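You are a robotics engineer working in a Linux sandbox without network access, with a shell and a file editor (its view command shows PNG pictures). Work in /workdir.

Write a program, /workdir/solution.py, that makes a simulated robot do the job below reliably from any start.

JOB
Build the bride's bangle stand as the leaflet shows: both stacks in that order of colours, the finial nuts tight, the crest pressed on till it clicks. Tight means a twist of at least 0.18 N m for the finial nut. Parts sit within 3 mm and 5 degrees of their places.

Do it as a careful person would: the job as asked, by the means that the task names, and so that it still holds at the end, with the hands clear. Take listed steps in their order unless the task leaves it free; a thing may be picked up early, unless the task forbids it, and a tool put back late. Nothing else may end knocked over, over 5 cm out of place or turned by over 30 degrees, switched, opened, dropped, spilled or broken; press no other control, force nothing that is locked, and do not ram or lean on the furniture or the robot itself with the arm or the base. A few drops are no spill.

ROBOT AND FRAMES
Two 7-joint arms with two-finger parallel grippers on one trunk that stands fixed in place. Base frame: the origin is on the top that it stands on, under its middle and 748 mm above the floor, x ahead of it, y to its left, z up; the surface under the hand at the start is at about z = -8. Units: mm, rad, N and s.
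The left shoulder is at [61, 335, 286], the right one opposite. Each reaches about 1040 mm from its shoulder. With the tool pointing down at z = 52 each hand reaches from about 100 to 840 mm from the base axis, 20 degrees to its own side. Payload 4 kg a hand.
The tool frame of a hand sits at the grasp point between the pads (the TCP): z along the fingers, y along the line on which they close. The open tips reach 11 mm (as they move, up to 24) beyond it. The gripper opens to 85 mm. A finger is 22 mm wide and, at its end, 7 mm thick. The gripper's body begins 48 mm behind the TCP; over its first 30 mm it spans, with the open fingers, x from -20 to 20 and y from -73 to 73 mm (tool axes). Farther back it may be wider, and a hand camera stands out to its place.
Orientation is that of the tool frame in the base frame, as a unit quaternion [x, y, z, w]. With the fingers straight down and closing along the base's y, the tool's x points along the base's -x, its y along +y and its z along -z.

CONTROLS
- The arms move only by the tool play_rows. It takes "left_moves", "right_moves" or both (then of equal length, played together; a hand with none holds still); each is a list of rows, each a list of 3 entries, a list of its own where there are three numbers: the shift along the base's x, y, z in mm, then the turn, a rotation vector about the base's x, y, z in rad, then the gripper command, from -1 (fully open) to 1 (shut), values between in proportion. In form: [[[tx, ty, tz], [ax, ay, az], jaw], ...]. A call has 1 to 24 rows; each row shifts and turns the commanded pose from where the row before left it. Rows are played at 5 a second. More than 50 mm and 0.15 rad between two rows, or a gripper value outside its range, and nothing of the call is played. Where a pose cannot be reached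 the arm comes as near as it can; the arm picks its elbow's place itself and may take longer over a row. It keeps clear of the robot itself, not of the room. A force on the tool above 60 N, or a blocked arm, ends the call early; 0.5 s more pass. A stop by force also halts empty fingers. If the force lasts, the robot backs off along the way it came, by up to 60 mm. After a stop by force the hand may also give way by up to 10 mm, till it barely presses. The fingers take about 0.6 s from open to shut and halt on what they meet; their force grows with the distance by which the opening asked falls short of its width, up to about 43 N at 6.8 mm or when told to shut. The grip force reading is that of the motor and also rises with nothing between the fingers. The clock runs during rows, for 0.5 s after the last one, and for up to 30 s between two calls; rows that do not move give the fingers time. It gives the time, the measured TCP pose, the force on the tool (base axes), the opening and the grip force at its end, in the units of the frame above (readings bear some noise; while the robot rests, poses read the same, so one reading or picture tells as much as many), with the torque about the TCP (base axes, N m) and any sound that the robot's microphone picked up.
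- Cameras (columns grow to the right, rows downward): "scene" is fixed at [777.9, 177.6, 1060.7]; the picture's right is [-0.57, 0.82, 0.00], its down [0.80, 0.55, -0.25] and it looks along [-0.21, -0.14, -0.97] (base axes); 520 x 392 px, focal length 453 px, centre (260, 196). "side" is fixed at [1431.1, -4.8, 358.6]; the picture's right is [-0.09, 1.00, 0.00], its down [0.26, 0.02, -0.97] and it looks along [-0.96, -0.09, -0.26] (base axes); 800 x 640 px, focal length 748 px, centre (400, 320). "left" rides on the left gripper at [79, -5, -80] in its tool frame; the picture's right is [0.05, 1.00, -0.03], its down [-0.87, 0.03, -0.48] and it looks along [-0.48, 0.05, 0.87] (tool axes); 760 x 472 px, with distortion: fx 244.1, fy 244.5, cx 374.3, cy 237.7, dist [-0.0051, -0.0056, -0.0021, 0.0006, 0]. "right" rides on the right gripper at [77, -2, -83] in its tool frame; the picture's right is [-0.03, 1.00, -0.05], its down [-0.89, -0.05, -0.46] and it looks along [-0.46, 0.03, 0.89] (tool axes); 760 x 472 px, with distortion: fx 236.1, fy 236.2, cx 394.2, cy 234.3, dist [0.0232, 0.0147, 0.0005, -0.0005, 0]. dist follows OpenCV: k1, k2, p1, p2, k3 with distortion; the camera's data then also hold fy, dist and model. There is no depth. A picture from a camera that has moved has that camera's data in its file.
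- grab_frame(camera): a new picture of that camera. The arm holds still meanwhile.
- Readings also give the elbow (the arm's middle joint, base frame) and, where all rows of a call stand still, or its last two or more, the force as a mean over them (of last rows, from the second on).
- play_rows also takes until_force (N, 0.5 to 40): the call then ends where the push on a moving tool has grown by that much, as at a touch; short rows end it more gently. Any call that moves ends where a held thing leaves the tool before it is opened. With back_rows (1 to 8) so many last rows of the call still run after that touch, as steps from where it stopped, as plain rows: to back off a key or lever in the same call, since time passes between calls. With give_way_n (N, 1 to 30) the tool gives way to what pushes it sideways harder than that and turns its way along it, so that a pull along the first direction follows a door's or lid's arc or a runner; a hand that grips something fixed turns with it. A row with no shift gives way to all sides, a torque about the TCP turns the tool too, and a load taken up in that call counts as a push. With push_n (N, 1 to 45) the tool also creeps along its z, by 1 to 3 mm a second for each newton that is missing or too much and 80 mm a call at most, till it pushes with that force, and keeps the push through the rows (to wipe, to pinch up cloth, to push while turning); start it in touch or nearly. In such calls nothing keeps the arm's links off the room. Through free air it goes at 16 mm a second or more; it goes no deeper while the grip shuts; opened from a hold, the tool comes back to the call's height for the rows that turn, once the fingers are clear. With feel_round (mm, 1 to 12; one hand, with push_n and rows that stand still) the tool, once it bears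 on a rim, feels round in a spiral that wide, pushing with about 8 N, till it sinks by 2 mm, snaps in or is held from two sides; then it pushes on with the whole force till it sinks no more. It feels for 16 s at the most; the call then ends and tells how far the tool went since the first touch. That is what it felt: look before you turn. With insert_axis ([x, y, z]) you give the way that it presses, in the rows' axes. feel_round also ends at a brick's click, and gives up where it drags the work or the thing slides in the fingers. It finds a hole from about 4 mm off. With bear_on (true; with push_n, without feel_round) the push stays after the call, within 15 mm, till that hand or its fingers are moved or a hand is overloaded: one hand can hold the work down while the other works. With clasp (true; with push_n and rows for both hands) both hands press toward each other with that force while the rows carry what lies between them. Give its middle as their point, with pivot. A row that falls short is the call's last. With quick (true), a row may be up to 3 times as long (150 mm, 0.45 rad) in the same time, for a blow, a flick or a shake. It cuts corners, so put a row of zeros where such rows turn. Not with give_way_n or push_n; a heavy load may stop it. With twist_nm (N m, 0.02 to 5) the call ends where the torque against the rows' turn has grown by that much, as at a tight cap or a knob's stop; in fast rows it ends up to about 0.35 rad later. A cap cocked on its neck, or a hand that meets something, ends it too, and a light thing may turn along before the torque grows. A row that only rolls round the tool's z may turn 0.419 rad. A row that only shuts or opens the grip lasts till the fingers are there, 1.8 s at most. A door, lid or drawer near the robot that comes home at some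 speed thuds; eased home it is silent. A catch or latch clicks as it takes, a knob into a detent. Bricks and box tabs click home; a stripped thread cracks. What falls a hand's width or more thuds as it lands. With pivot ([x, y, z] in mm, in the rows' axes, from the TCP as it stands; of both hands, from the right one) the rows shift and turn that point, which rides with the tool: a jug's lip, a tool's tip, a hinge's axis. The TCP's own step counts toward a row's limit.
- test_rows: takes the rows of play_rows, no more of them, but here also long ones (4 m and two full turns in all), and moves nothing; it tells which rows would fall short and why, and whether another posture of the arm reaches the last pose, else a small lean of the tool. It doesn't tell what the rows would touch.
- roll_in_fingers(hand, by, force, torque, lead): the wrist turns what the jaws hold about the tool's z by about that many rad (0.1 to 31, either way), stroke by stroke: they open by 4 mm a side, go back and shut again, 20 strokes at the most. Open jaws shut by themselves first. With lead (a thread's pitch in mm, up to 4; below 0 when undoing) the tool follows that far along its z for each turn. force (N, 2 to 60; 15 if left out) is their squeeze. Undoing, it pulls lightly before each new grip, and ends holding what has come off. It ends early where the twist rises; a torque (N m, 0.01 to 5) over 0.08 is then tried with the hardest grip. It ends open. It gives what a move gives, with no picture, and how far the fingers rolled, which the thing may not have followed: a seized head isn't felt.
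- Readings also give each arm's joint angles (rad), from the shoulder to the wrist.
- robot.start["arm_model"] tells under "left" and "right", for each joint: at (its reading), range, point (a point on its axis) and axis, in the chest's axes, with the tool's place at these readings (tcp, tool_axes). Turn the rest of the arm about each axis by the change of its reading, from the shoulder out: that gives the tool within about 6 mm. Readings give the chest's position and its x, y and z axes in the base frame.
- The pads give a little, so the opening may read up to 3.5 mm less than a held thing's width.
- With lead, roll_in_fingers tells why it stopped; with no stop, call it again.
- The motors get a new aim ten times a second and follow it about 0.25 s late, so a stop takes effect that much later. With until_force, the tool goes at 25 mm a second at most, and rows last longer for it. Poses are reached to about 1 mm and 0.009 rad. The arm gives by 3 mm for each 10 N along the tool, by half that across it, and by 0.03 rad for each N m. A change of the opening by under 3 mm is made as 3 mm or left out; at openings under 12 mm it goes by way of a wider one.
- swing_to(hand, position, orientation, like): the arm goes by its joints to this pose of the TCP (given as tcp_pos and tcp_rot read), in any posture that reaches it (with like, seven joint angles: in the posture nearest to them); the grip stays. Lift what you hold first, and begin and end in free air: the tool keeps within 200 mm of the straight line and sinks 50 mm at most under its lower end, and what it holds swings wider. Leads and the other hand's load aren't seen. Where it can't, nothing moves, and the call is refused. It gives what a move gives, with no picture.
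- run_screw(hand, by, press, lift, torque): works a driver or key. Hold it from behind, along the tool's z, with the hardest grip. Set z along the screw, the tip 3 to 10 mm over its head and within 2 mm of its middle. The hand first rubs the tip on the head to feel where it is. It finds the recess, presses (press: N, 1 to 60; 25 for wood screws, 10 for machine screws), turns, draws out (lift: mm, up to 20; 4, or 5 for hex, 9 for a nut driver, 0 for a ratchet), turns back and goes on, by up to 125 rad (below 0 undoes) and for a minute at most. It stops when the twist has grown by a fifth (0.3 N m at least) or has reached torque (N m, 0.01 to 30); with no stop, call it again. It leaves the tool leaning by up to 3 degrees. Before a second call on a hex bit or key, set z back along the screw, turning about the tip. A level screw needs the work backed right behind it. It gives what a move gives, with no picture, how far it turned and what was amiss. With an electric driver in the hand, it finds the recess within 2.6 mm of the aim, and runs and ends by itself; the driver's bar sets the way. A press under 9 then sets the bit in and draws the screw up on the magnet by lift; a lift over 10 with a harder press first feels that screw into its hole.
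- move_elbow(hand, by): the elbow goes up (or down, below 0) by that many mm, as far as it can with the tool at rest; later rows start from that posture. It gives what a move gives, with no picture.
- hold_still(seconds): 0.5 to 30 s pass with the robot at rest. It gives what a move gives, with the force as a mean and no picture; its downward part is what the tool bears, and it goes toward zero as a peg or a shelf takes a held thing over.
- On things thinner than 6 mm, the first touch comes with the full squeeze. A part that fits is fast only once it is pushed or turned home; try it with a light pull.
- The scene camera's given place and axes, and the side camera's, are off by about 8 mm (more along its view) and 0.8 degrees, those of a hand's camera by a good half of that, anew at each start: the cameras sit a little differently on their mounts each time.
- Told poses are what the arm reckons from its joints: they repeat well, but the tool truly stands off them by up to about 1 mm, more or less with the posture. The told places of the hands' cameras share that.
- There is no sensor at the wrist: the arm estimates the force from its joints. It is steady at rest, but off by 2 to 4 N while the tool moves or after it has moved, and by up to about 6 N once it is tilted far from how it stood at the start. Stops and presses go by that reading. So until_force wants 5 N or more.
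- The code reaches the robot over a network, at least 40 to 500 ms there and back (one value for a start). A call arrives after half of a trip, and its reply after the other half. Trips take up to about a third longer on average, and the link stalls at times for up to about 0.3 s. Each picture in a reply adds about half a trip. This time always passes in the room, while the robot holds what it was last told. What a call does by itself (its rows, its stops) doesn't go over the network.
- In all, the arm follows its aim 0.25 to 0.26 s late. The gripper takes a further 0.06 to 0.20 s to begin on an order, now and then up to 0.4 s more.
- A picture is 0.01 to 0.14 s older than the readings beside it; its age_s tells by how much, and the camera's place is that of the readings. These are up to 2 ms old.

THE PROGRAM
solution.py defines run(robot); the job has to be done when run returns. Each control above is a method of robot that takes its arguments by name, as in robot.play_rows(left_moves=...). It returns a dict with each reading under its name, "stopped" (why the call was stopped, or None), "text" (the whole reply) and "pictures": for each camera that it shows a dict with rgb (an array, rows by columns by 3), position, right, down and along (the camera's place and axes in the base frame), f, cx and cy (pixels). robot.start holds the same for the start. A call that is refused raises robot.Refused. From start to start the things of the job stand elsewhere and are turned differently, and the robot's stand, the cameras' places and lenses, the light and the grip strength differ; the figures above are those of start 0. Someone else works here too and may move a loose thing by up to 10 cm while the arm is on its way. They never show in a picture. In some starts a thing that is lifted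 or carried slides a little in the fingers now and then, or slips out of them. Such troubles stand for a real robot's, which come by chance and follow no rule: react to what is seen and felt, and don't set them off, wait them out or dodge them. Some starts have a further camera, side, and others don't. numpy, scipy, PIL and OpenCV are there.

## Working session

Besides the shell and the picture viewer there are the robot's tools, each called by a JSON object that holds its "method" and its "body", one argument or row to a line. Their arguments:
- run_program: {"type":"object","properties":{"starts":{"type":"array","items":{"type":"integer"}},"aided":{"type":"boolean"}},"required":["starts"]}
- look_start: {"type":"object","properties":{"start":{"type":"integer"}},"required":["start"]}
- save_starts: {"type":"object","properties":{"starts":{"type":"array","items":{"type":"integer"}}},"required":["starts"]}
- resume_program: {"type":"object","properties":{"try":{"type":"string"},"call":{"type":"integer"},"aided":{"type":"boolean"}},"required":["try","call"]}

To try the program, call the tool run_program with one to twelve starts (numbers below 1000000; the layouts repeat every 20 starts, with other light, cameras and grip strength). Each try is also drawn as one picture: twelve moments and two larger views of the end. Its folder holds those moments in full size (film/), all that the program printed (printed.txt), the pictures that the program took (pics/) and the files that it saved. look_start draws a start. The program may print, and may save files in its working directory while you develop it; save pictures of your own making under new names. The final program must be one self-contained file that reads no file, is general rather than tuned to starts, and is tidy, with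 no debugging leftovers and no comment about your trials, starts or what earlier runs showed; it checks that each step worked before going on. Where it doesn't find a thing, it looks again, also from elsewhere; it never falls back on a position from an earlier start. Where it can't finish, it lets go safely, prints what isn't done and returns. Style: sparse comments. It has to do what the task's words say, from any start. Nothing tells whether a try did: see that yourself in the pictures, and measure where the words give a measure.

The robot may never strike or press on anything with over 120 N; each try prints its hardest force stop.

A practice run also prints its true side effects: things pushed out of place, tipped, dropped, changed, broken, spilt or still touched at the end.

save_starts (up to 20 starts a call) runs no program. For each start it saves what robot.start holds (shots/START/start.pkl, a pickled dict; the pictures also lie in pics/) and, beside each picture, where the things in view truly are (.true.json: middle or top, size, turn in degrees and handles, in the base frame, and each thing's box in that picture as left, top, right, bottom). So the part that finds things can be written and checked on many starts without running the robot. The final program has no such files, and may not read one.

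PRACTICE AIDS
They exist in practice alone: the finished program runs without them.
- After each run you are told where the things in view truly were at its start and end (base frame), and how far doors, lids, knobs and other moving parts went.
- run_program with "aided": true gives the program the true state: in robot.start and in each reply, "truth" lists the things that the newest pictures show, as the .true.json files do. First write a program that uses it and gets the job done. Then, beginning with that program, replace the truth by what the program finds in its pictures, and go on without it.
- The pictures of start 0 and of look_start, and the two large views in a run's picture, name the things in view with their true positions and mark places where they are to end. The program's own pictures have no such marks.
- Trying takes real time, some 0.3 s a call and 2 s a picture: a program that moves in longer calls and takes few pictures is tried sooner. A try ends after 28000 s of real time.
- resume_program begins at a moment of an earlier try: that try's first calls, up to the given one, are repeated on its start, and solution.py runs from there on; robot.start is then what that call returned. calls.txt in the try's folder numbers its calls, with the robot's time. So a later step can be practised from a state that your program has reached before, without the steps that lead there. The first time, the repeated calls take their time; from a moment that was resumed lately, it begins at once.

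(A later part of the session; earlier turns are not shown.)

```bash
cd /workdir && cat src/h_cell.py src/j_handling.py
```

```text
# ---------------------------------------------------------------- both arms and what they see

OVERHEAD = 330.0
SURVEY = [(450, 130, 0, 0), (620, 170, 25, -20), (530, 380, 70, 22), (420, 320, 105, -22), (360, 450, 150, -12),
          (360, 170, 190, -12), (450, 230, 235, 0), (580, 40, 225, 22)]


class Cell:
    """The robot and its picture of the table."""

    def __init__(self, robot):
        self.robot, self.state = robot, dict(robot.start)
        self.arms = [Arm(self, name) for name in HANDS]
        self.scene = Scene([arm.chain.shoulder for arm in self.arms])
        self.active = None
        self.sounds = ""

    def call(self, control, **arguments):
        try:
            reply = getattr(self.robot, control)(**arguments)
        except self.robot.Refused as refusal:
            raise NoWay(f"{control} was refused: {refusal}") from None
        self.state.update(reply)
        self.sounds += " ".join(line for line in reply["text"].splitlines() if line.startswith("heard"))
        if reply["stopped"]: log("   STOP", control, reply["stopped"][:130]) #DEV
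        if "heard" in reply["text"]: log("   HEARD", reply.get("heard")) #DEV
        for arm in self.arms:
            if arm.load and arm.width < arm.opening + 2.5:
                lost, arm.load = arm.load, None
                lost.T = arm.T @ arm.hold
                self.scene.mislay(lost)
                raise Slipped(f"the {NAMES[lost.kind]} slipped out of the fingers")
        return reply

    def heard(self, *sounds):
        return any(sound in self.sounds for sound in sounds)

    def obstacles(self):
        things = [thing for thing in self.scene.things if all(thing is not arm.load for arm in self.arms)]
        return things if self.scene.base else things + [Thing("table", self.scene.table.body, pose(275 * EZ))]

    def park(self, arm):
        spots = [(x, arm.side * y, 390) for x, y in ((380, 540), (300, 620))]
        poses = np.array([pose(spot, R) for spot in spots for R in yaws(20, first=DOWN)])
        cost, q = arm.best_postures(poses[:, None], self.obstacles())
        arm.travel(poses[cost.argmin()], q[cost.argmin()])

    def use(self, arm):
        """Gives the table to this arm."""
        if self.active is arm.other:
            self.park(arm.other)
        self.active = arm

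    def look_at(self, target, distance, eyes=(), arm=None, turns=None, **options):
        """One more view of the target, by the given arm or by the one that suits, if possible with these turns of its tool."""
        arms = [arm] if arm else sorted(self.arms, key=lambda arm: arm is not self.active)
        choices = []
        for rank, viewer in enumerate(arms):
            if not choices or choices[0][0] > 3.5:
                choices += [(cost + 1.5 * rank, T, q, viewer)
                            for cost, T, q in viewer.vantages(target, distance, eyes, turns=turns, **options)]
        for _, T, q, viewer in sorted(choices, key=lambda choice: choice[0])[:20:4]:
            with contextlib.suppress(NoWay):
                self.use(viewer)
                viewer.travel(T, q)
                return viewer.look()
            log("   no way to a vantage") #DEV
        if turns:
            return self.look_at(target, distance, eyes, arm, **options)
        raise NoWay("there is no place to look from")

    def look_aside(self, arm, tool, target):
        """A view that pairs well with the one from the tool pose."""
        eye = apply(tool, arm.eye)
        return self.look_at(target, norm(eye - target), [eye], arm, [tool[:3, :3]], spread=(0, 52))

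    def observe(self, target, distance, count, **options):
        views = []
        for _ in range(count):
            views.append(self.look_at(target, distance, [view.eye for view in views], **options))
        return views

    def overview(self, arm):
        """Views of the arm's half of the table from high up."""
        self.use(arm)
        views = []
        for x, y, yaw, tilt in SURVEY:
            with contextlib.suppress(NoWay):
                arm.travel(pose((x, arm.side * y, OVERHEAD), turn(EZ, arm.side * yaw) @ turn(EY, tilt) @ DOWN))
                views.append(arm.look())
        return views

    def survey(self):
        """Finds the cameras' places and everything on the table. Returns the views."""
        scene, views, points = self.scene, {}, []
        for arm in self.arms:
            arm.line(pose((*arm.T[:2, 3], OVERHEAD), arm.T[:3, :3]))
        self.active = self.arms[1]
        for arm in self.arms:
            views[arm] = self.overview(arm)
            arm.mount, seen = calibrate(views[arm], arm.mount)
            log("mount", arm.name, *calibrate.info[:3]) #DEV
            points.append(seen)
        high = sum(views.values(), [])
        scene.find_leaflet(high, np.vstack(points))
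        felt = scene.felt_spots(high)
        for arm in self.arms:
            arm.cast = colour_cast(views[arm], felt)
            for view in views[arm]:
                view.cast = arm.cast
        scene.scan(high, ["roll"])
        scene.base = scene.locate_base(high)
        scene.things.append(scene.base)
        scene.measure_base(scene.views_of(scene.base, high, 8))
        scene.find_trays(Plan(high, scene.level + TRAY_HEIGHT, *AREA, 2.0, scene.screens()))
        for arm in self.arms[::-1]:
            spots = [apply(tray.T, 0.5 * corner) for tray in scene.of("tray") if (tray.p - scene.base.p)[1] * arm.side > 0
                     for corner in tray.body.solids[0].rims[0]]
            for spot in spots + [scene.base.p + 20 * EZ]:
                view = self.look_at(spot, 235, spread=(0, 20))
                views[self.active].append(view)
            self.use(self.arms[0])
        for arm in self.arms:
            arm.mount = calibrate(views[arm], arm.mount)[0]
            log("mount", arm.name, *calibrate.info[:3]) #DEV
        views = sum(views.values(), [])
        scene.measure_base(scene.views_of(scene.base, views, 8))
        scene.scan(views, WANTED)
        scene.bar_rests = (scene.of("bar") + [scene.base])[0].p.copy()
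        return views

    def read_leaflet(self, views):
        """The bangles' colours from the bottom up."""
        icons = []
        for place in self.scene.icon_places():
            fresh = []
            while not (hue := self.scene.read_icon(place, views + fresh)):
                if len(fresh) == 3:
                    raise Trouble("the leaflet cannot be read")
                fresh.append(self.look_at(place, 220, [view.eye for view in fresh], toward=self.scene.leaflet.axis))
            icons.append(hue)
            views = views + fresh
        unlike = norm(np.array(icons)[:, None] - [ICON_HUES[colour] for colour in PAIRS]) ** 2
        return [PAIRS[k] for k in linear_sum_assignment(unlike)[1]]

    def track_base(self, views, arm):
        """Brings the base's place up to date, looking from farther off if it has been moved."""
        scene = self.scene
        if not scene.follow_base(views):
            middle = scene.base.p
            views = self.observe(middle + 20 * EZ, 300, 3, arm=arm, turns=[arm.T[:3, :3]], spread=(0, 45))
            if not scene.follow_base(views, scene.locate_base(views, middle[:2] - 260, middle[:2] + 260)):
                raise Trouble("the stand's base is not in sight")

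    def seek_missing(self):
        """Looks round the places where things went missing."""
        scene = self.scene
        while scene.missing:
            lost = scene.missing.pop()
            if len(scene.of(family(lost.kind))) < WANTED[family(lost.kind)]:
                middle = np.append(lost.middle[:2], scene.level + 10)
                left = scene.recover([lost], self.observe(middle, 240, 4), middle, 260)
                log("   sought", lost.kind, middle, "not found" if left else "found") #DEV

    def seek(self, kind):
        """Searches the whole table for a loose thing of the kind."""
        scene, views = self.scene, []
        for step in (lambda: [self.look_at(spot, 230, spread=(0, 20)) for spot in scene.patrol()],
                     lambda: [view for arm in self.arms for view in self.overview(arm)]):
            if not scene.loose(kind):
                log("   wide search", kind) #DEV
                views += step()
                scene.scan(views, [family(kind)])
        if not scene.loose(kind):
            raise Trouble(f"no loose {NAMES[kind]} is in sight")


# ---------------------------------------------------------------- handling parts

TOUCH = 7.0
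SQUEEZE = 8.0
AWKWARD = 9.0
HOVER = {"roll": 62.0, "ring": 50.0, "bar": 55.0, "nut": 45.0, "crest": 50.0}
LIFT = {"roll": 125.0, "ring": 34.0, "bar": 30.0, "nut": 30.0, "crest": 30.0}
LAID_DOWN = {"roll": LYING, "nut": LYING, "crest": turn(EX, 97)}


def cheapest(moves):
    return min(filter(None, moves), key=lambda move: move.cost, default=None)


class Handler:
    """Picks parts up and puts them down."""

    def __init__(self, robot):
        self.cell = Cell(robot)
        self.scene = self.cell.scene
        self.shunned = []
        self.move = None

    def plan(self, thing, seats, views=()):
        return cheapest(plan_move(self.cell, thing, seat, views, self.shunned) for seat in seats)

    def resting_seats(self, thing, turns, pitch=0.0):
        """Seats on free ground for the thing, turned in each of these ways."""
        scene, seats = self.scene, []
        for R in turns:
            corners = thing.body.edges[:, :3] @ R.T
            for spot in scene.free_spots(thing, norm(corners[:, :2]).max()):
                seats.append(Seat(scene.table, pose(spot - scene.table.p - corners[:, 2].min() * EZ, R), 15.0, pitch))
        return seats

    def inspect(self, thing, move):
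        """Looks at the thing and its neighbours from close by. Returns it, as it is now, and the views."""
        cell, kind, middle = self.cell, thing.kind, thing.middle
        if move:
            arm, hover = move.arm, shifted(move.take, HOVER[family(kind)] * EZ)
            cell.use(arm)
            arm.opening = max(move.opening, 60.0)
            views = [cell.look_aside(arm, hover, middle)]
            arm.travel(hover, move.take_posture)
            views.append(arm.look())
        else:
            views = cell.observe(middle, 150, 3)
        self.scene.update(views, middle)
        found = min(self.scene.loose(kind), key=lambda other: norm(other.middle - middle), default=None)
        if found is None or norm(found.middle - middle) > 30:
            raise Trouble(f"the {NAMES[kind]} is not where it was")
        return found, views

    def take(self, move):
        """Looks closely at the move's part and picks it up. Returns the move as it then is."""
        for _ in range(3):
            first = move
            try:
                thing, views = self.inspect(move.thing, move)
            except NoWay:
                self.shunned.append(move.take)
                raise
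            move = self.plan(thing, [move.seat], views)
            if not move:
                raise Trouble(f"there is no room to grasp the {NAMES[thing.kind]}")
            if move.arm is first.arm and gap(move.take, first.take)[1] < 45:
                break
        log("   plan", thing.kind, move.arm.name, "cost", move.cost, "slack", move.opening - move.width, "take", move.take[:3, 3], move.take[:3, 1], angle(move.take[:3, 2], -EZ), "leave", move.leave[:3, 3], angle(move.leave[:3, 2], -EZ), "q", move.take_posture, move.leave_posture) #DEV
        self.shunned.append(move.take)
        self.grip(move)
        self.shunned.pop()
        return move

    def grip(self, move):
        arm, thing, kind = move.arm, move.thing, family(move.thing.kind)
        self.cell.use(arm)
        hover = shifted(move.take, HOVER[kind] * EZ)
        if max(gap(arm.T, hover)) > 6:
            arm.travel(hover, move.take_posture)
        arm.opening = move.opening
        top = apply(thing.T, thing.body.skin)[:, 2].max() - apply(move.take, hand_spheres(move.opening)[:, :3])[:, 2].min()
        arm.move(shifted(move.take, min(top + 8, HOVER[kind]) * EZ), 0.7, step=20, rest=1)
        if self.lower(arm, move.take, 4) > 3:
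            raise Trouble(f"the fingers met something beside the {NAMES[thing.kind]}")
        arm.set_jaws(move.width - SQUEEZE)
        log("   grip", thing.kind, move.width, arm.width, arm.reading("grip_force"), (arm.T - move.take)[:3, 3], arm.reading("wrist_force")) #DEV
        if not max(move.width - 5, 2.6) < arm.width < move.width + 2.5:
            arm.set_jaws(move.opening)
            raise Trouble(f"the fingers did not close on the {NAMES[thing.kind]}")
        self.move = move
        arm.load, arm.hold = thing, inv(arm.T) @ move.take @ move.hold
        arm.hold[1, 3] = move.hold[1, 3]
        arm.rise(LIFT[kind], LIFT[kind] / 4)

    def bring(self, move):
        """Carries the load to just above its seat and lines it up. Returns the tool pose that seats it."""
        arm, seat, scene = move.arm, move.seat, self.scene
        for _ in range(3):
            before = seat.T
            hover = shifted(seat.tool(arm.hold, move.leave), (seat.entry + 8) * EZ)
            arm.travel(shifted(hover, 14 * EZ), move.leave_posture)
            if seat.anchor is scene.table:
                arm.look()
                break
            target = before[:3, 3].copy()
            if seat.anchor is scene.base:
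                target[2] = scene.level + scene.size * (BAR_TOP if scene.fitted else 70)
            views = [self.cell.look_aside(arm, hover, target)]
            arm.travel(hover, move.leave_posture)
            views.append(arm.look())
            if seat.anchor is scene.base:
                self.cell.track_base(views, arm)
            else:
                fit(seat.anchor, views, SHIFT, self.cell.obstacles(), stiffness=(0.02, 0.02, 0.3))
                if not scene.looks_right(seat.anchor, views):
                    scene.mislay(seat.anchor)
                    raise Trouble("the crest's holder is not where it was")
            if gap(seat.T, before)[0] < 10:
                break
        tool = seat.tool(arm.hold, arm.T)
        arm.move(shifted(tool, seat.entry * EZ), 0.5)
        return tool

    def lower(self, arm, tool, step):
        """Goes down to the tool pose till something is touched. Returns the height that is left."""
        arm.line(tool, step=step, until_force=TOUCH)
        log("   lower", (arm.T - tool)[:3, 3], arm.reading("wrist_force"), arm.width) #DEV
        return arm.T[2, 3] - tool[2, 3]

    def feel_for_hole(self, arm):
        reply = arm.play([STILL] * 3, push_n=8, feel_round=4, insert_axis=[0, 0, -1])
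        log("   FEEL", [l for l in reply["text"].splitlines() if "went" in l]) #DEV

    def release(self, arm):
        """Lets go and rises till the fingers are above the part and what it sits on."""
        thing, arm.load = arm.load, None
        thing.T = arm.T @ arm.hold
        arm.set_jaws(max(arm.width + 10, 20))
        self.withdraw(arm)

    def withdraw(self, arm):
        tips = apply(arm.T, hand_spheres(arm.opening)[:, :3])
        lowest = tips[tips[:, 2].argmin()]
        tops = [apply(thing.T, thing.body.skin)[:, 2].max() for thing in self.scene.of("base", *WANTED)
                if norm((thing.middle - lowest)[:2]) < thing.reach + 40]
        arm.rise(max(max(tops, default=0) + 18 - lowest[2], 20))

    def set_down(self, move):
        """Puts the load on the ground or into its holder."""
        arm = move.arm
        tool = self.bring(move)
        if self.lower(arm, shifted(tool, -3 * EZ), 2) > 8 and move.seat.anchor is not self.scene.table:
            self.feel_for_hole(arm)
        self.release(arm)

    def put_aside(self, arm):
        """Puts the load on free ground."""
        thing, moves = arm.load, []
        for seat in self.resting_seats(thing, UPRIGHT + [LAID_DOWN[thing.kind]] if thing.kind in LAID_DOWN else UPRIGHT):
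            cost, tools, q = landings(arm, seat, arm.hold, arm.width, self.cell.obstacles())
            k = np.argmin(cost + 0.2 * norm((q - arm.q) * JOINT_EFFORT))
            moves.append(replace(self.move, cost=cost[k], seat=seat, leave=tools[k], leave_posture=q[k]))
        if not moves or np.isinf(cheapest(moves).cost):
            raise NoWay(f"there is no place to put the {NAMES[thing.kind]} down")
        self.set_down(cheapest(moves))

    def rearrange(self, thing, seats):
        """A move after which the thing is easier to take to one of the seats: of itself, else of a neighbour."""
        def attitude(thing):
            return LAID_DOWN.get(thing.kind, np.eye(3)) if abs(thing.axis[2]) < 0.8 else np.eye(3)

        here, options = thing.T, []
        for rest in self.resting_seats(thing, yaws(60, first=attitude(thing)), 360):
            thing.T = rest.T
            onward = self.plan(thing, seats[:2])
            thing.T = here
            if onward:
                options.append((onward.cost, rest))
        for _, rest in sorted(options, key=lambda option: option[0])[:8]:
            if move := self.plan(thing, [rest]):
                return move
        neighbours = [other for other in self.scene.loose(*LOOSE) if other is not thing
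                      and norm(other.middle - thing.middle) < other.reach + thing.reach + 20]
        return cheapest(self.plan(other, self.resting_seats(other, [attitude(other)])) for other in neighbours)

    def sits(self, thing, seat):
        """Looks whether the thing, which is not in the scene, sits in the seat. If so it joins the fitted parts."""
        scene, arm, views = self.scene, self.cell.active, []
        seated = Thing(thing.kind, thing.body, seat.nearest(thing.T))
        arm.opening = max(arm.opening, 60.0)
        for turns in ([arm.T[:3, :3]], None, None):
            views.append(self.cell.look_at(seated.middle, 165, [view.eye for view in views], arm, turns, spread=(38, 60)))
            trial = replace(seated)
            fit(trial, views, FREEDOM.get(thing.kind, ROUND), scene.things, stiffness=0.4)
            log("   sits", trial.quality, trial.middle - seated.middle, gap(trial.T, seated.T)[1]) #DEV
            if scene.looks_right(trial, views) and norm(trial.middle - seated.middle) < 3.5 and gap(trial.T, seated.T)[1] < 5:
                thing.T = seated.T
                scene.things.append(thing)
                scene.fitted.append(thing)
                scene.missing.remove(thing)
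                return True
        return False

    def confirm(self, thing, seat):
        self.scene.mislay(thing)
        if not self.sits(thing, seat):
            raise Trouble(f"the {NAMES[thing.kind]} does not sit in its place")

    def recover(self):
        """Gets the working hand free and empty after something went wrong."""
        arm = self.cell.active
        if not arm.load and arm.width > arm.opening + 2:
            arm.set_jaws(arm.width + 10)
        if arm.T[2, 3] < OVERHEAD:
            self.withdraw(arm)
        if arm.load:
            self.put_aside(arm)
```

```bash
cd /workdir && cat src/k_job.py src/i_grasp.py src/z_main.py
```

```text
# ---------------------------------------------------------------- the job

TRIES = 14
POSTS = (-POST_OFFSET, POST_OFFSET)
THREAD_PITCH, THREAD_RUN = 1.0, 4.8
TWIST_WANTED = 0.27  # well over the 0.18 N m asked for, since the reading scatters


class Job(Handler):
    def __init__(self, robot):
        super().__init__(robot)
        self.order = []
        self.rolled = dict.fromkeys(POSTS, 0.0)

    def seat(self, x, z, entry, **options):
        s = self.scene.size
        return Seat(self.scene.base, pose((s * x, 0, s * z)), s * entry + 7, **options)

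    def stands(self, thing):
        """Where a nut or the crest can be stood upright, to be taken from above."""
        if thing.kind == "nut":
            return self.resting_seats(thing, UPRIGHT)
        s = self.scene.size
        holders = [Seat(holder, pose(s * HOLDER_HEIGHT * EZ), s * PIN_LENGTH + 7) for holder in self.scene.of("holder")]
        return holders or [self.seat(0, BAR_TOP + 2, PIN_LENGTH, pitch=180)]

    def fetch(self, kind, seat):
        """Picks up a part of the kind in a grasp that serves for the seat."""
        scene = self.scene

        def remoteness(thing):
            across = (thing.p - scene.base.p)[1] * self.cell.active.side < 0 and scene.base.distance(thing.middle[None])[0] > 50
            return norm((thing.p - scene.base.p)[:2]) + 150 * across - 500 * (kind == "nut" and thing.axis[2] > 0.9)

        for helped in range(4):
            if not scene.loose(kind):
                self.cell.seek(kind)
            things = sorted(scene.loose(kind), key=remoteness)
            goals = {thing: self.stands(thing) if kind in ("nut", "crest") and thing.axis[2] < 0.97 else [seat] for thing in things}
            moves = (self.plan(thing, goals[thing]) for thing in things)
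            move = next((move for move in moves if move and (helped or move.cost < AWKWARD)), None)
            if not move:
                log("   REARRANGE", kind) #DEV
                thing = self.inspect(things[0], None)[0]
                direct = self.plan(thing, goals[things[0]])
                move = direct if direct and direct.cost < AWKWARD else cheapest([direct, self.rearrange(thing, goals[things[0]])])
            if not move:
                break
            move = self.take(move)
            if move.seat is seat:
                return move
            self.set_down(move)
        raise Trouble(f"the {NAMES[kind]} cannot be grasped")

    def fit_part(self, kind, seat, push_home):
        """Fetches a part, works it into the seat with push_home, lets go and looks that it sits."""
        move = self.fetch(kind, seat)
        arm = move.arm
        try:
            for _ in range(3):
                tool = self.bring(move)
                if push_home(arm, tool, seat):
                    break
                log("   NOT HOME") #DEV
                arm.rise(tool[2, 3] + seat.entry + 15 - arm.T[2, 3], 6)
            else:
                raise Trouble(f"the {NAMES[kind]} does not go into its place")
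        except Slipped:
            log("   SLIPPED", move.thing.middle) #DEV
            self.withdraw(arm)
            if norm((move.thing.p - seat.T[:3, 3])[:2]) < 20 and kind != "crest" and self.sits(move.thing, seat):
                return
            raise
        self.release(arm)
        self.confirm(move.thing, seat)

    def slide_on_posts(self, arm, tool, seat):
        """Lowers a bored part over the post's tip, feeling for it if it bears on the tip, and on down."""
        if self.lower(arm, shifted(tool, (seat.entry - 15) * EZ), 2.5) > 2.5:
            self.feel_for_hole(arm)
        return self.lower(arm, pose((*arm.T[:2, 3], tool[2, 3] + 0.5), tool[:3, :3]), 5) < 5

    def slide_on_roll(self, arm, tool, seat):
        """Takes a bangle as far down its roll as the hand has room; it slides the rest."""
        early = lowest_release(tool[None], hand_spheres(arm.width + 3), self.cell.obstacles(), seat)[0][0]
        log("   early", early) #DEV
        return self.lower(arm, shifted(tool, (early + 1) * EZ), 5) < 10

    def set_on_thread(self, arm, tool, seat):
        if self.lower(arm, shifted(tool, -3 * EZ), 2) > 5:
            self.feel_for_hole(arm)
        return arm.T[2, 3] - tool[2, 3] < 2.5

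    def press_in(self, arm, tool, seat):
        """Presses the crest's pin into the bar, harder and harder, till it clicks."""
        self.cell.sounds = ""
        if self.lower(arm, shifted(tool, -EZ), 1.5) > 6.5:
            self.feel_for_hole(arm)
        for force in (15, 25, 35, 45, 45):
            if self.cell.heard("snap", "click") or arm.T[2, 3] - tool[2, 3] > 5.5:
                break
            arm.play([STILL] * 7, push_n=force)
            log("   press", force, (arm.T - tool)[:3, 3]) #DEV
        return self.cell.heard("snap", "click")

    def fit_roll(self, x):
        self.fit_part("roll", self.seat(x, PLATE_TOP + ROLL_LENGTH / 2, POST_TOP - PLATE_TOP), self.slide_on_posts)

    def fit_bangle(self, x, layer):
        colour = self.order[layer]
        floor = PLATE_TOP + sum(RING_HEIGHT[below] for below in self.order[:layer])
        self.fit_part(colour, self.seat(x, floor + RING_HEIGHT[colour] / 2, POST_TOP - floor, slide=60.0), self.slide_on_roll)

    def fit_bar(self):
        seat = self.seat(0, BAR_TOP - BAR_HALF[2], POST_TOP - PLATE_TOP - ROLL_LENGTH, pitch=180)
        self.fit_part("bar", seat, self.slide_on_posts)

    def fit_crest(self):
        self.fit_part("crest", self.seat(0, BAR_TOP, PIN_LENGTH, pitch=180), self.press_in)

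    def fit_nut(self, x):
        seat = self.seat(x, BAR_TOP, 40, wound_up=True)
        if not self.nut_on(seat):
            self.rolled[x] = 0.0
            start = self.seat(x, BAR_TOP + THREAD_RUN, POST_TOP - BAR_TOP - THREAD_RUN)
            self.fit_part("nut", start, self.set_on_thread)
        nut = self.nut_on(seat)
        arm, tool = self.reach_round(nut, seat)
        down = self.run_down(arm, tool, x)
        tight = down and self.tighten(arm, tool)
        self.withdraw(arm)
        if self.cell.heard("crack"):
            raise Trouble("a thread has cracked")
        if not tight:
            raise Trouble("the finial nut does not get tight")
        self.confirm(nut, seat)

    def nut_on(self, seat):
        return next((part for part in self.scene.fitted if part.kind == "nut" and gap(part.T, seat.T)[0] < 20), None)

    def reach_round(self, nut, seat):
        """Brings open fingers above a started nut. Returns the arm and the tool pose for the nut run down."""
        width, ways = grasps(nut, np.eye(4), self.scene.size)
        hold, others = inv(ways[0][1]), [thing for thing in self.scene.things if thing is not nut]
        options = [(cost + (arm is not self.cell.active), arm, tool, q) for arm in self.cell.arms
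                   for cost, tool, q in zip(*landings(arm, seat, hold, width, others))]
        cost, arm, tool, q = min(options, key=lambda option: option[0])
        if np.isinf(cost):
            raise NoWay("the finial nut is out of reach")
        self.cell.use(arm)
        arm.opening = 60.0
        hover = shifted(tool, seat.entry * EZ)
        arm.travel(shifted(hover, 15 * EZ), q)
        views = [self.cell.look_aside(arm, hover, nut.p)]
        arm.travel(hover, q)
        self.cell.track_base(views + [arm.look()], arm)
        tool = seat.tool(hold, tool)
        arm.opening = width + 13
        arm.travel(shifted(tool, seat.entry * EZ), q)
        if self.lower(arm, shifted(tool, THREAD_RUN * EZ), 5) > 3:
            raise Trouble("the fingers met something beside the finial nut")
        return arm, tool

    def run_down(self, arm, tool, x):
        """Spins the nut down its thread till the twist rises."""
        def roll(by):
            reply = self.cell.call("roll_in_fingers", hand=arm.name, by=by, torque=0.07, lead=float(np.sign(by)) * THREAD_PITCH)
            self.rolled[x] += np.sign(by) * abs(reply["fingers rolled"])
            log("   rolled", self.rolled[x], (arm.T - tool)[:3, 3], arm.q) #DEV
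            return reply

        whole = 2 * np.pi * THREAD_RUN / THREAD_PITCH
        for _ in range(6):
            left = THREAD_RUN * max(1 - self.rolled[x] / whole, 0)
            arm.move(pose(tool[:3, 3] + left * EZ, turn_onto(arm.T[:3, 2], -EZ) @ arm.T[:3, :3]), 0.5)
            reply = roll(20.0)
            if reply["stopped"] and self.rolled[x] > 0.7 * whole:
                return True
            if reply["stopped"] and reply["fingers rolled"] < 1:
                roll(-self.rolled[x] - 1)
                arm.set_jaws(arm.opening)
        return False

    def tighten(self, arm, tool):
        """Turns the nut on in small steps, bearing down to keep the base from turning, till the twist is enough."""
        def step(**options):
            centring = np.append((tool - arm.T)[:2, 3] / 2, 0)
            arm.play([(centring, -0.04 * EZ)] * 2 + [STILL] * 2, **options)
            return arm.reading("ft_torque")[2]

        loose = arm.opening
        for _ in range(3):
            arm.move(tool, 0.5)
            idle = np.mean([step() for _ in range(3)] + [0])
            arm.set_jaws(0)
            twists = []
            while len(twists) < 6 or (len(twists) < 14 and np.mean(twists[-2:]) < TWIST_WANTED):
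                twists.append(step(push_n=7) - idle)
                log("   twist", twists[-1], idle, arm.width, (arm.T - tool)[:3, 3]) #DEV
            arm.set_jaws(loose)
            if np.mean(twists[-2:]) >= TWIST_WANTED:
                return True
        return False

    def find_parts(self):
        self.order = self.cell.read_leaflet(self.cell.survey())
        log(self.order, {k: len(self.scene.of(k)) for k in WANTED}, self.scene.size) #DEV

    def steps(self):
        for n, x in enumerate(POSTS, 1):
            yield f"velvet roll {n}", functools.partial(self.fit_roll, x)
        for layer, (n, x) in itertools.product(range(len(LEAFLET_ICONS)), enumerate(POSTS, 1)):
            yield f"bangle {layer + 1} of stack {n}", functools.partial(self.fit_bangle, x, layer)
        yield "cross bar", self.fit_bar
        for n, x in enumerate(POSTS, 1):
            yield f"finial nut {n}", functools.partial(self.fit_nut, x)
        yield "crest", self.fit_crest

    def attempt(self, step):
        for left in range(TRIES - 1, -1, -1):
            try:
                if left < TRIES - 1:
                    self.recover()
                self.cell.seek_missing()
                return step()
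            except Trouble:
                log("   TROUBLE", traceback.format_exc(limit=-3).replace("\n", " ")[-330:]); print(_D['calls'], traceback.format_exc().splitlines()[-1][11:100]) #DEV
                if not left:
                    raise

    def finish(self):
        """Empties the hands and takes them clear."""
        for arm in sorted(self.cell.arms, key=lambda arm: arm is not self.cell.active):
            with contextlib.suppress(Trouble):
                if arm.load or arm.width > arm.opening + 2:
                    self.recover()
            with contextlib.suppress(Trouble):
                if arm.load:
                    self.lower(arm, pose((*arm.T[:2, 3], self.scene.level), arm.T[:3, :3]), 5)
                    self.release(arm)
            with contextlib.suppress(Trouble):
                if arm.T[2, 3] < OVERHEAD:
                    self.withdraw(arm)
                    self.cell.park(arm)

    def save(self, k): #DEV
        c = self.cell #DEV
        pickle.dump(dict(k=k, call=_D['calls'], start=c.robot.start, state=c.state, scene=dump_scene(self.scene), order=self.order, active=c.active.name, arms=[(a.mount, a.cast, a.opening, a.hold, a.load and [t for t in self.scene.things if t.kind not in ('table', 'robot')].index(a.load)) for a in c.arms]), open(f"ck_{k}_{_D['calls']}.pkl", 'wb')) #DEV
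        log("== checkpoint", k) #DEV

def restore(robot, path): #DEV
    d = pickle.load(open(path, 'rb')); now = robot.start; robot.start = d['start']; job = Job(robot); c = job.cell #DEV
    c.state.update(d['state']); c.state.update(now); load_scene(c.scene, d['scene']); job.order = d['order']; _D['calls'] = d['call']; job.k0 = d['k'] #DEV
    for a, (a.mount, a.cast, a.opening, a.hold, i) in zip(c.arms, d['arms']): #DEV
        a.load = None if i is None else [t for t in c.scene.things if t.kind not in ('table', 'robot')][i] #DEV
        if a.name == d['active']: c.active = a #DEV
    return job #DEV

# ---------------------------------------------------------------- choosing grasps

FINGER_HALF = 11.0
OTHER_END = pose(R=turn(EY, 180))


def pinch(point, closing, up, tilt, depth, width):
    """Tool pose whose pads close on the point, leaning by tilt from up, their lowest corner that deep below it."""
    t = np.radians(tilt)
    aside = np.sign(tilt) * FINGER_HALF * (max(0.0, 1 - abs(tilt) / 45) - np.cos(t))
    tip = pose((aside, 0, FINGER_HALF * abs(np.sin(t)) - depth), turn(EY, tilt) @ DOWN)
    return frame(point, up, np.cross(closing, up)) @ tip @ pose(-tip_reach(max(width - 2, 0)) * EZ)


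def rest_frames(thing):
    """The frames of the thing that look alike and are worth trying as its own."""
    if thing.kind == "crest":
        return [thing.T if thing.T[2, 1] > 0 else thing.T @ HALF_TURN]
    if thing.kind == "bar":
        return [thing.T if thing.axis[2] > 0 else thing.T @ OTHER_END]
    z = thing.axis * (-1 if thing.kind != "nut" and thing.axis[2] < 0 else 1)
    T = frame(thing.p, z, np.cross(EZ, z) if abs(z[2]) < 0.95 else EX)
    return [T, T @ OTHER_END] if thing.kind != "nut" and z[2] < 0.5 else [T]


def grasps(thing, T, s):
    """The width to grip and the ways to do it, as (cost, tool pose), for the thing in frame T at size s."""
    x, y, z = T[:3, :3].T
    upright = z[2] > 0.8
    around = circle(36) @ turn(EZ, 5) @ T[:3, :3].T

    def ways(width, points, closings, up, tilts, depths):
        return s * width, [(cost + far + abs(tilt) / 40, pinch(apply(T, s * np.array(point)), closing, up, tilt, s * depth, s * width))
                           for (point, far), closing, tilt, (depth, cost) in itertools.product(points, closings, tilts, depths)]

    if thing.kind in COLOURS:
        low = RING_HEIGHT[thing.kind] / 2
        if upright:
            return ways(2 * RING_RADIUS, [((0, 0, 0), 0)], around, z, (0, -14, 14, -28, 28), [(low - 1.8, 0), (low - 6.5, 2)])
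        return ways(2 * RING_RADIUS, [((0, 0, 0), 0)], (x, -x), y, (-60, -45, 45, 60), [(8, 0)])
    if thing.kind == "roll":
        end = [((0, 0, ROLL_LENGTH / 2 - 21), 0)]
        if upright:
            return ways(2 * ROLL_RADIUS, end, around[::3], z, span(45, 15), [(14, 0)])
        return ways(2 * ROLL_RADIUS, end + [((0, 0, 13), 0.5), ((0, 0, 0), 1)], (x, -x), y, span(90, 10), [(16, 0), (11, 1.5)])
    if thing.kind == "bar":
        points = [((along, 0, 0), abs(along) / 8) for along in (0, -10, 10)]
        return ways(2 * BAR_HALF[1], points, (y, -y), z, span(30, 10), [(BAR_HALF[2] - 1, 0)])
    if thing.kind == "nut":
        belly = [((0, 0, NUT_BELLY), 0)]
        if upright:
            return ways(2 * NUT_RADIUS, belly, around, z, (0,), [(9, 0), (4, 2)])
        return ways(2 * NUT_RADIUS, belly, (x, -x), y, span(70, 10), [(10.8, 0), (8, 1), (5, 2.5), (3, 5)])
    widest = [((0, 0, LEAF_WIDEST), 0)]
    if upright:
        return ways(2 * LEAF_HALF[1], widest, (y, -y), z, (0,), [(LEAF_WIDEST - COLLAR_HEIGHT - 2, 0)])
    return ways(2 * LEAF_HALF[0], widest, (x, -x), y, span(70, 10), [(d, 0.5 * (8 - d)) for d in np.arange(8, 1, -0.75)])


@dataclass
class Seat:
    """Where a part is to go: a pose on an anchor, entered from that height.

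    The part may be turned about the vertical by multiples of pitch (0: freely), and may slide the last stretch by itself.
    """
    anchor: Thing
    local: np.ndarray
    entry: float
    pitch: float = 0.0
    slide: float = 0.0
    wound_up: bool = False

    @property
    def T(self):
        return self.anchor.T @ self.local

    def poses(self):
        return np.array([swung(self.T, R, self.T[:3, 3]) for R in yaws(self.pitch or 15)])

    def nearest(self, now):
        """The seated pose of a part that is turned most like it is now."""
        if self.pitch:
            return min(self.poses(), key=lambda T: gap(T, now)[1])
        return pose(self.T[:3, 3], turn_onto(now[:3, :3] @ self.T[2, :3], EZ) @ now[:3, :3])

    def tool(self, hold, like):
        return self.nearest(like @ hold) @ inv(hold)


@dataclass
class Move:
    """A way to take a part to its seat."""
    cost: float
    arm: Arm
    thing: Thing
    seat: Seat
    width: float
    opening: float
    hold: np.ndarray
    take: np.ndarray
    take_posture: np.ndarray
    leave: np.ndarray
    leave_posture: np.ndarray


def lean_cost(tools):
    lean = angle(tools[:, :3, 2], -EZ)
    return np.where(lean > 72, np.inf, (lean / 50) ** 2)


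def lowest_release(tools, spheres, things, seat):
    """How far above each tool pose the hand has to stop, and the room it has from there up."""
    rises = np.append(np.arange(0, seat.slide + 1, 3), np.arange(seat.slide + 12, seat.entry + 12, 12))
    room = np.minimum.accumulate(room_above(tools, spheres, things, rises)[:, ::-1], 1)[:, ::-1]
    first = np.argmax(room > np.minimum(room[:, rises <= seat.slide].max(1) - 0.3, 3)[:, None], 1) if seat.slide else np.zeros(len(room), int)
    return rises[first], room[np.arange(len(room)), first]


def landings(arm, seat, hold, width, things):
    """Costs, tool poses and postures with which a part so held can be seated."""
    tools = seat.poses() @ inv(hold)
    cost = lean_cost(tools)
    if np.isinf(cost).all():
        return cost, tools, np.zeros((len(tools), 7))
    spheres = np.vstack([hand_spheres(width + 10), hand_spheres(width)])
    early, room = lowest_release(tools, spheres, things, seat)
    aside = room_above(tools, spheres, [t for t in things if norm((t.middle - seat.T[:3, 3])[:2]) > 60 and t.kind not in GROUND],
                       (early.min(), early.min() + 25, early.min() + 50)).min(1)
    cost += np.where((early > seat.slide) | (room < 0.2), np.inf, (early / 45) ** 3) + (12 - aside) / 6
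    strain, q = arm.best_postures(np.stack([shifted(tools, (seat.entry + 15) * EZ), tools], 1), things, 0.02)
    return cost + strain + seat.wound_up * abs(q[:, 6] - 1.2), tools, q


def plan_move(cell, thing, seat, views=(), shunned=()):
    """The best way to take the thing to the seat, or None. Shunned are tool poses that failed."""
    scene, best = cell.scene, None
    others = [other for other in scene.things if other is not thing]
    near = [other for other in others if other.distance(thing.middle[None], 0)[0] < 400]
    ground, solid = ([other for other in near if (other.kind in GROUND) == which] for which in (True, False))
    for T in rest_frames(thing):
        width, ways = grasps(thing, T, scene.size)
        cost, tools = map(np.array, zip(*ways))
        cost += lean_cost(tools)
        cost[room_above(tools, hand_spheres(max(width - 2, 0)), ground, [0])[:, 0] < 0.1] = np.inf
        for failed in shunned:
            cost += 3.0 * ((norm(tools[:, :3, 3] - failed[:3, 3]) < 20) & (abs(tools[:, :3, 1] @ failed[:3, 1]) > 0.9)
                           & (angle(tools[:, :3, 2], failed[:3, 2]) < 16))
        cost, tools = cost[np.isfinite(cost)], tools[np.isfinite(cost)]
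        if not len(tools):
            continue
        crowding, slacks = [], np.array([15, 9, 5.0])
        for slack in slacks:
            spheres = hand_spheres(width + slack)
            room = room_above(tools, spheres, solid, (0, 8, 20, 40)).min(1)
            room = np.minimum(room, room_above(tools, spheres, ground, [0])[:, 0] * 30)
            room = np.minimum(room, room_above(tools, spheres, [thing], [0])[:, 0] * 8)
            crowding.append(np.where(room > 0.6, 5 / np.maximum(room + 0.6, 1), np.inf) + 12 / slack
                            + unseen_clutter(scene, tools, width + slack, views))
        cost, slack = cost + np.min(crowding, 0), slacks[np.argmin(crowding, 0)]
        keep = np.argsort(cost)[:min(150, np.isfinite(cost).sum())]
        cost, tools, slack = cost[keep], tools[keep], slack[keep]
        for arm in cell.arms if len(keep) else ():
            strain, postures = arm.best_postures(np.stack([shifted(tools, 60 * EZ), tools], 1), others)
            stretch = max(norm(thing.p[:2] - arm.chain.shoulder[:2]) - 620, 0) / 130
            total, known = cost + strain + stretch + 0.6 * (arm is not cell.active), {}
            for k in np.argsort(total):
                if total[k] >= (best.cost - 0.5 if best else np.inf):
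                    break
                hold = inv(tools[k]) @ T
                key = k if seat.pitch else tuple(np.round((seat.T @ inv(hold))[2] * [8, 8, 8, 0.3]))
                if key not in known:
                    known[key] = landings(arm, seat, hold, width, others)
                more, leaves, qs = known[key]
                more = more + 0.2 * norm((qs - postures[k]) * JOINT_EFFORT)
                j = more.argmin()
                if total[k] + more[j] < (best.cost if best else np.inf):
                    best = Move(total[k] + more[j], arm, thing, seat, width, width + slack[k], hold,
                                tools[k], postures[k], leaves[j], qs[j])
    return best


def unseen_clutter(scene, tools, opening, views):
    """A cost for grasps whose finger tips would come down where the views show more than bare ground."""
    if not views or tools[:, 2, 3].min() > scene.level + 60:
        return 0.0
    tips = carried(tools, grid(span(9, 3), np.outer([-1, 1], opening / 2 + np.array([1, 4, 7])).ravel(), [tip_reach(opening)]))
    tips[..., 2] = scene.level + 6
    return 4 * scene.clutter(tips, views).mean(1)



def run(robot):
    robot = Spy(robot) #DEV
    job = Job(robot)
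    steps = list(job.steps())
    try:
        job.find_parts()
        while steps:
            job.save(18 - len(steps)); log("==", steps[0][0]) #DEV
            job.attempt(steps[0][1])
            steps.pop(0)
        print("The bangle stand is built.")
    except Trouble as trouble:
        print(f"Stopped because {trouble}. Not done: {', '.join(name for name, _ in steps)}.")
    except Exception: log(traceback.format_exc()); print(traceback.format_exc()[-400:]) #DEV
    finally:
        job.finish()
    log("END", len(steps), time.process_time(), resource.getrusage(0).ru_maxrss) #DEV
```

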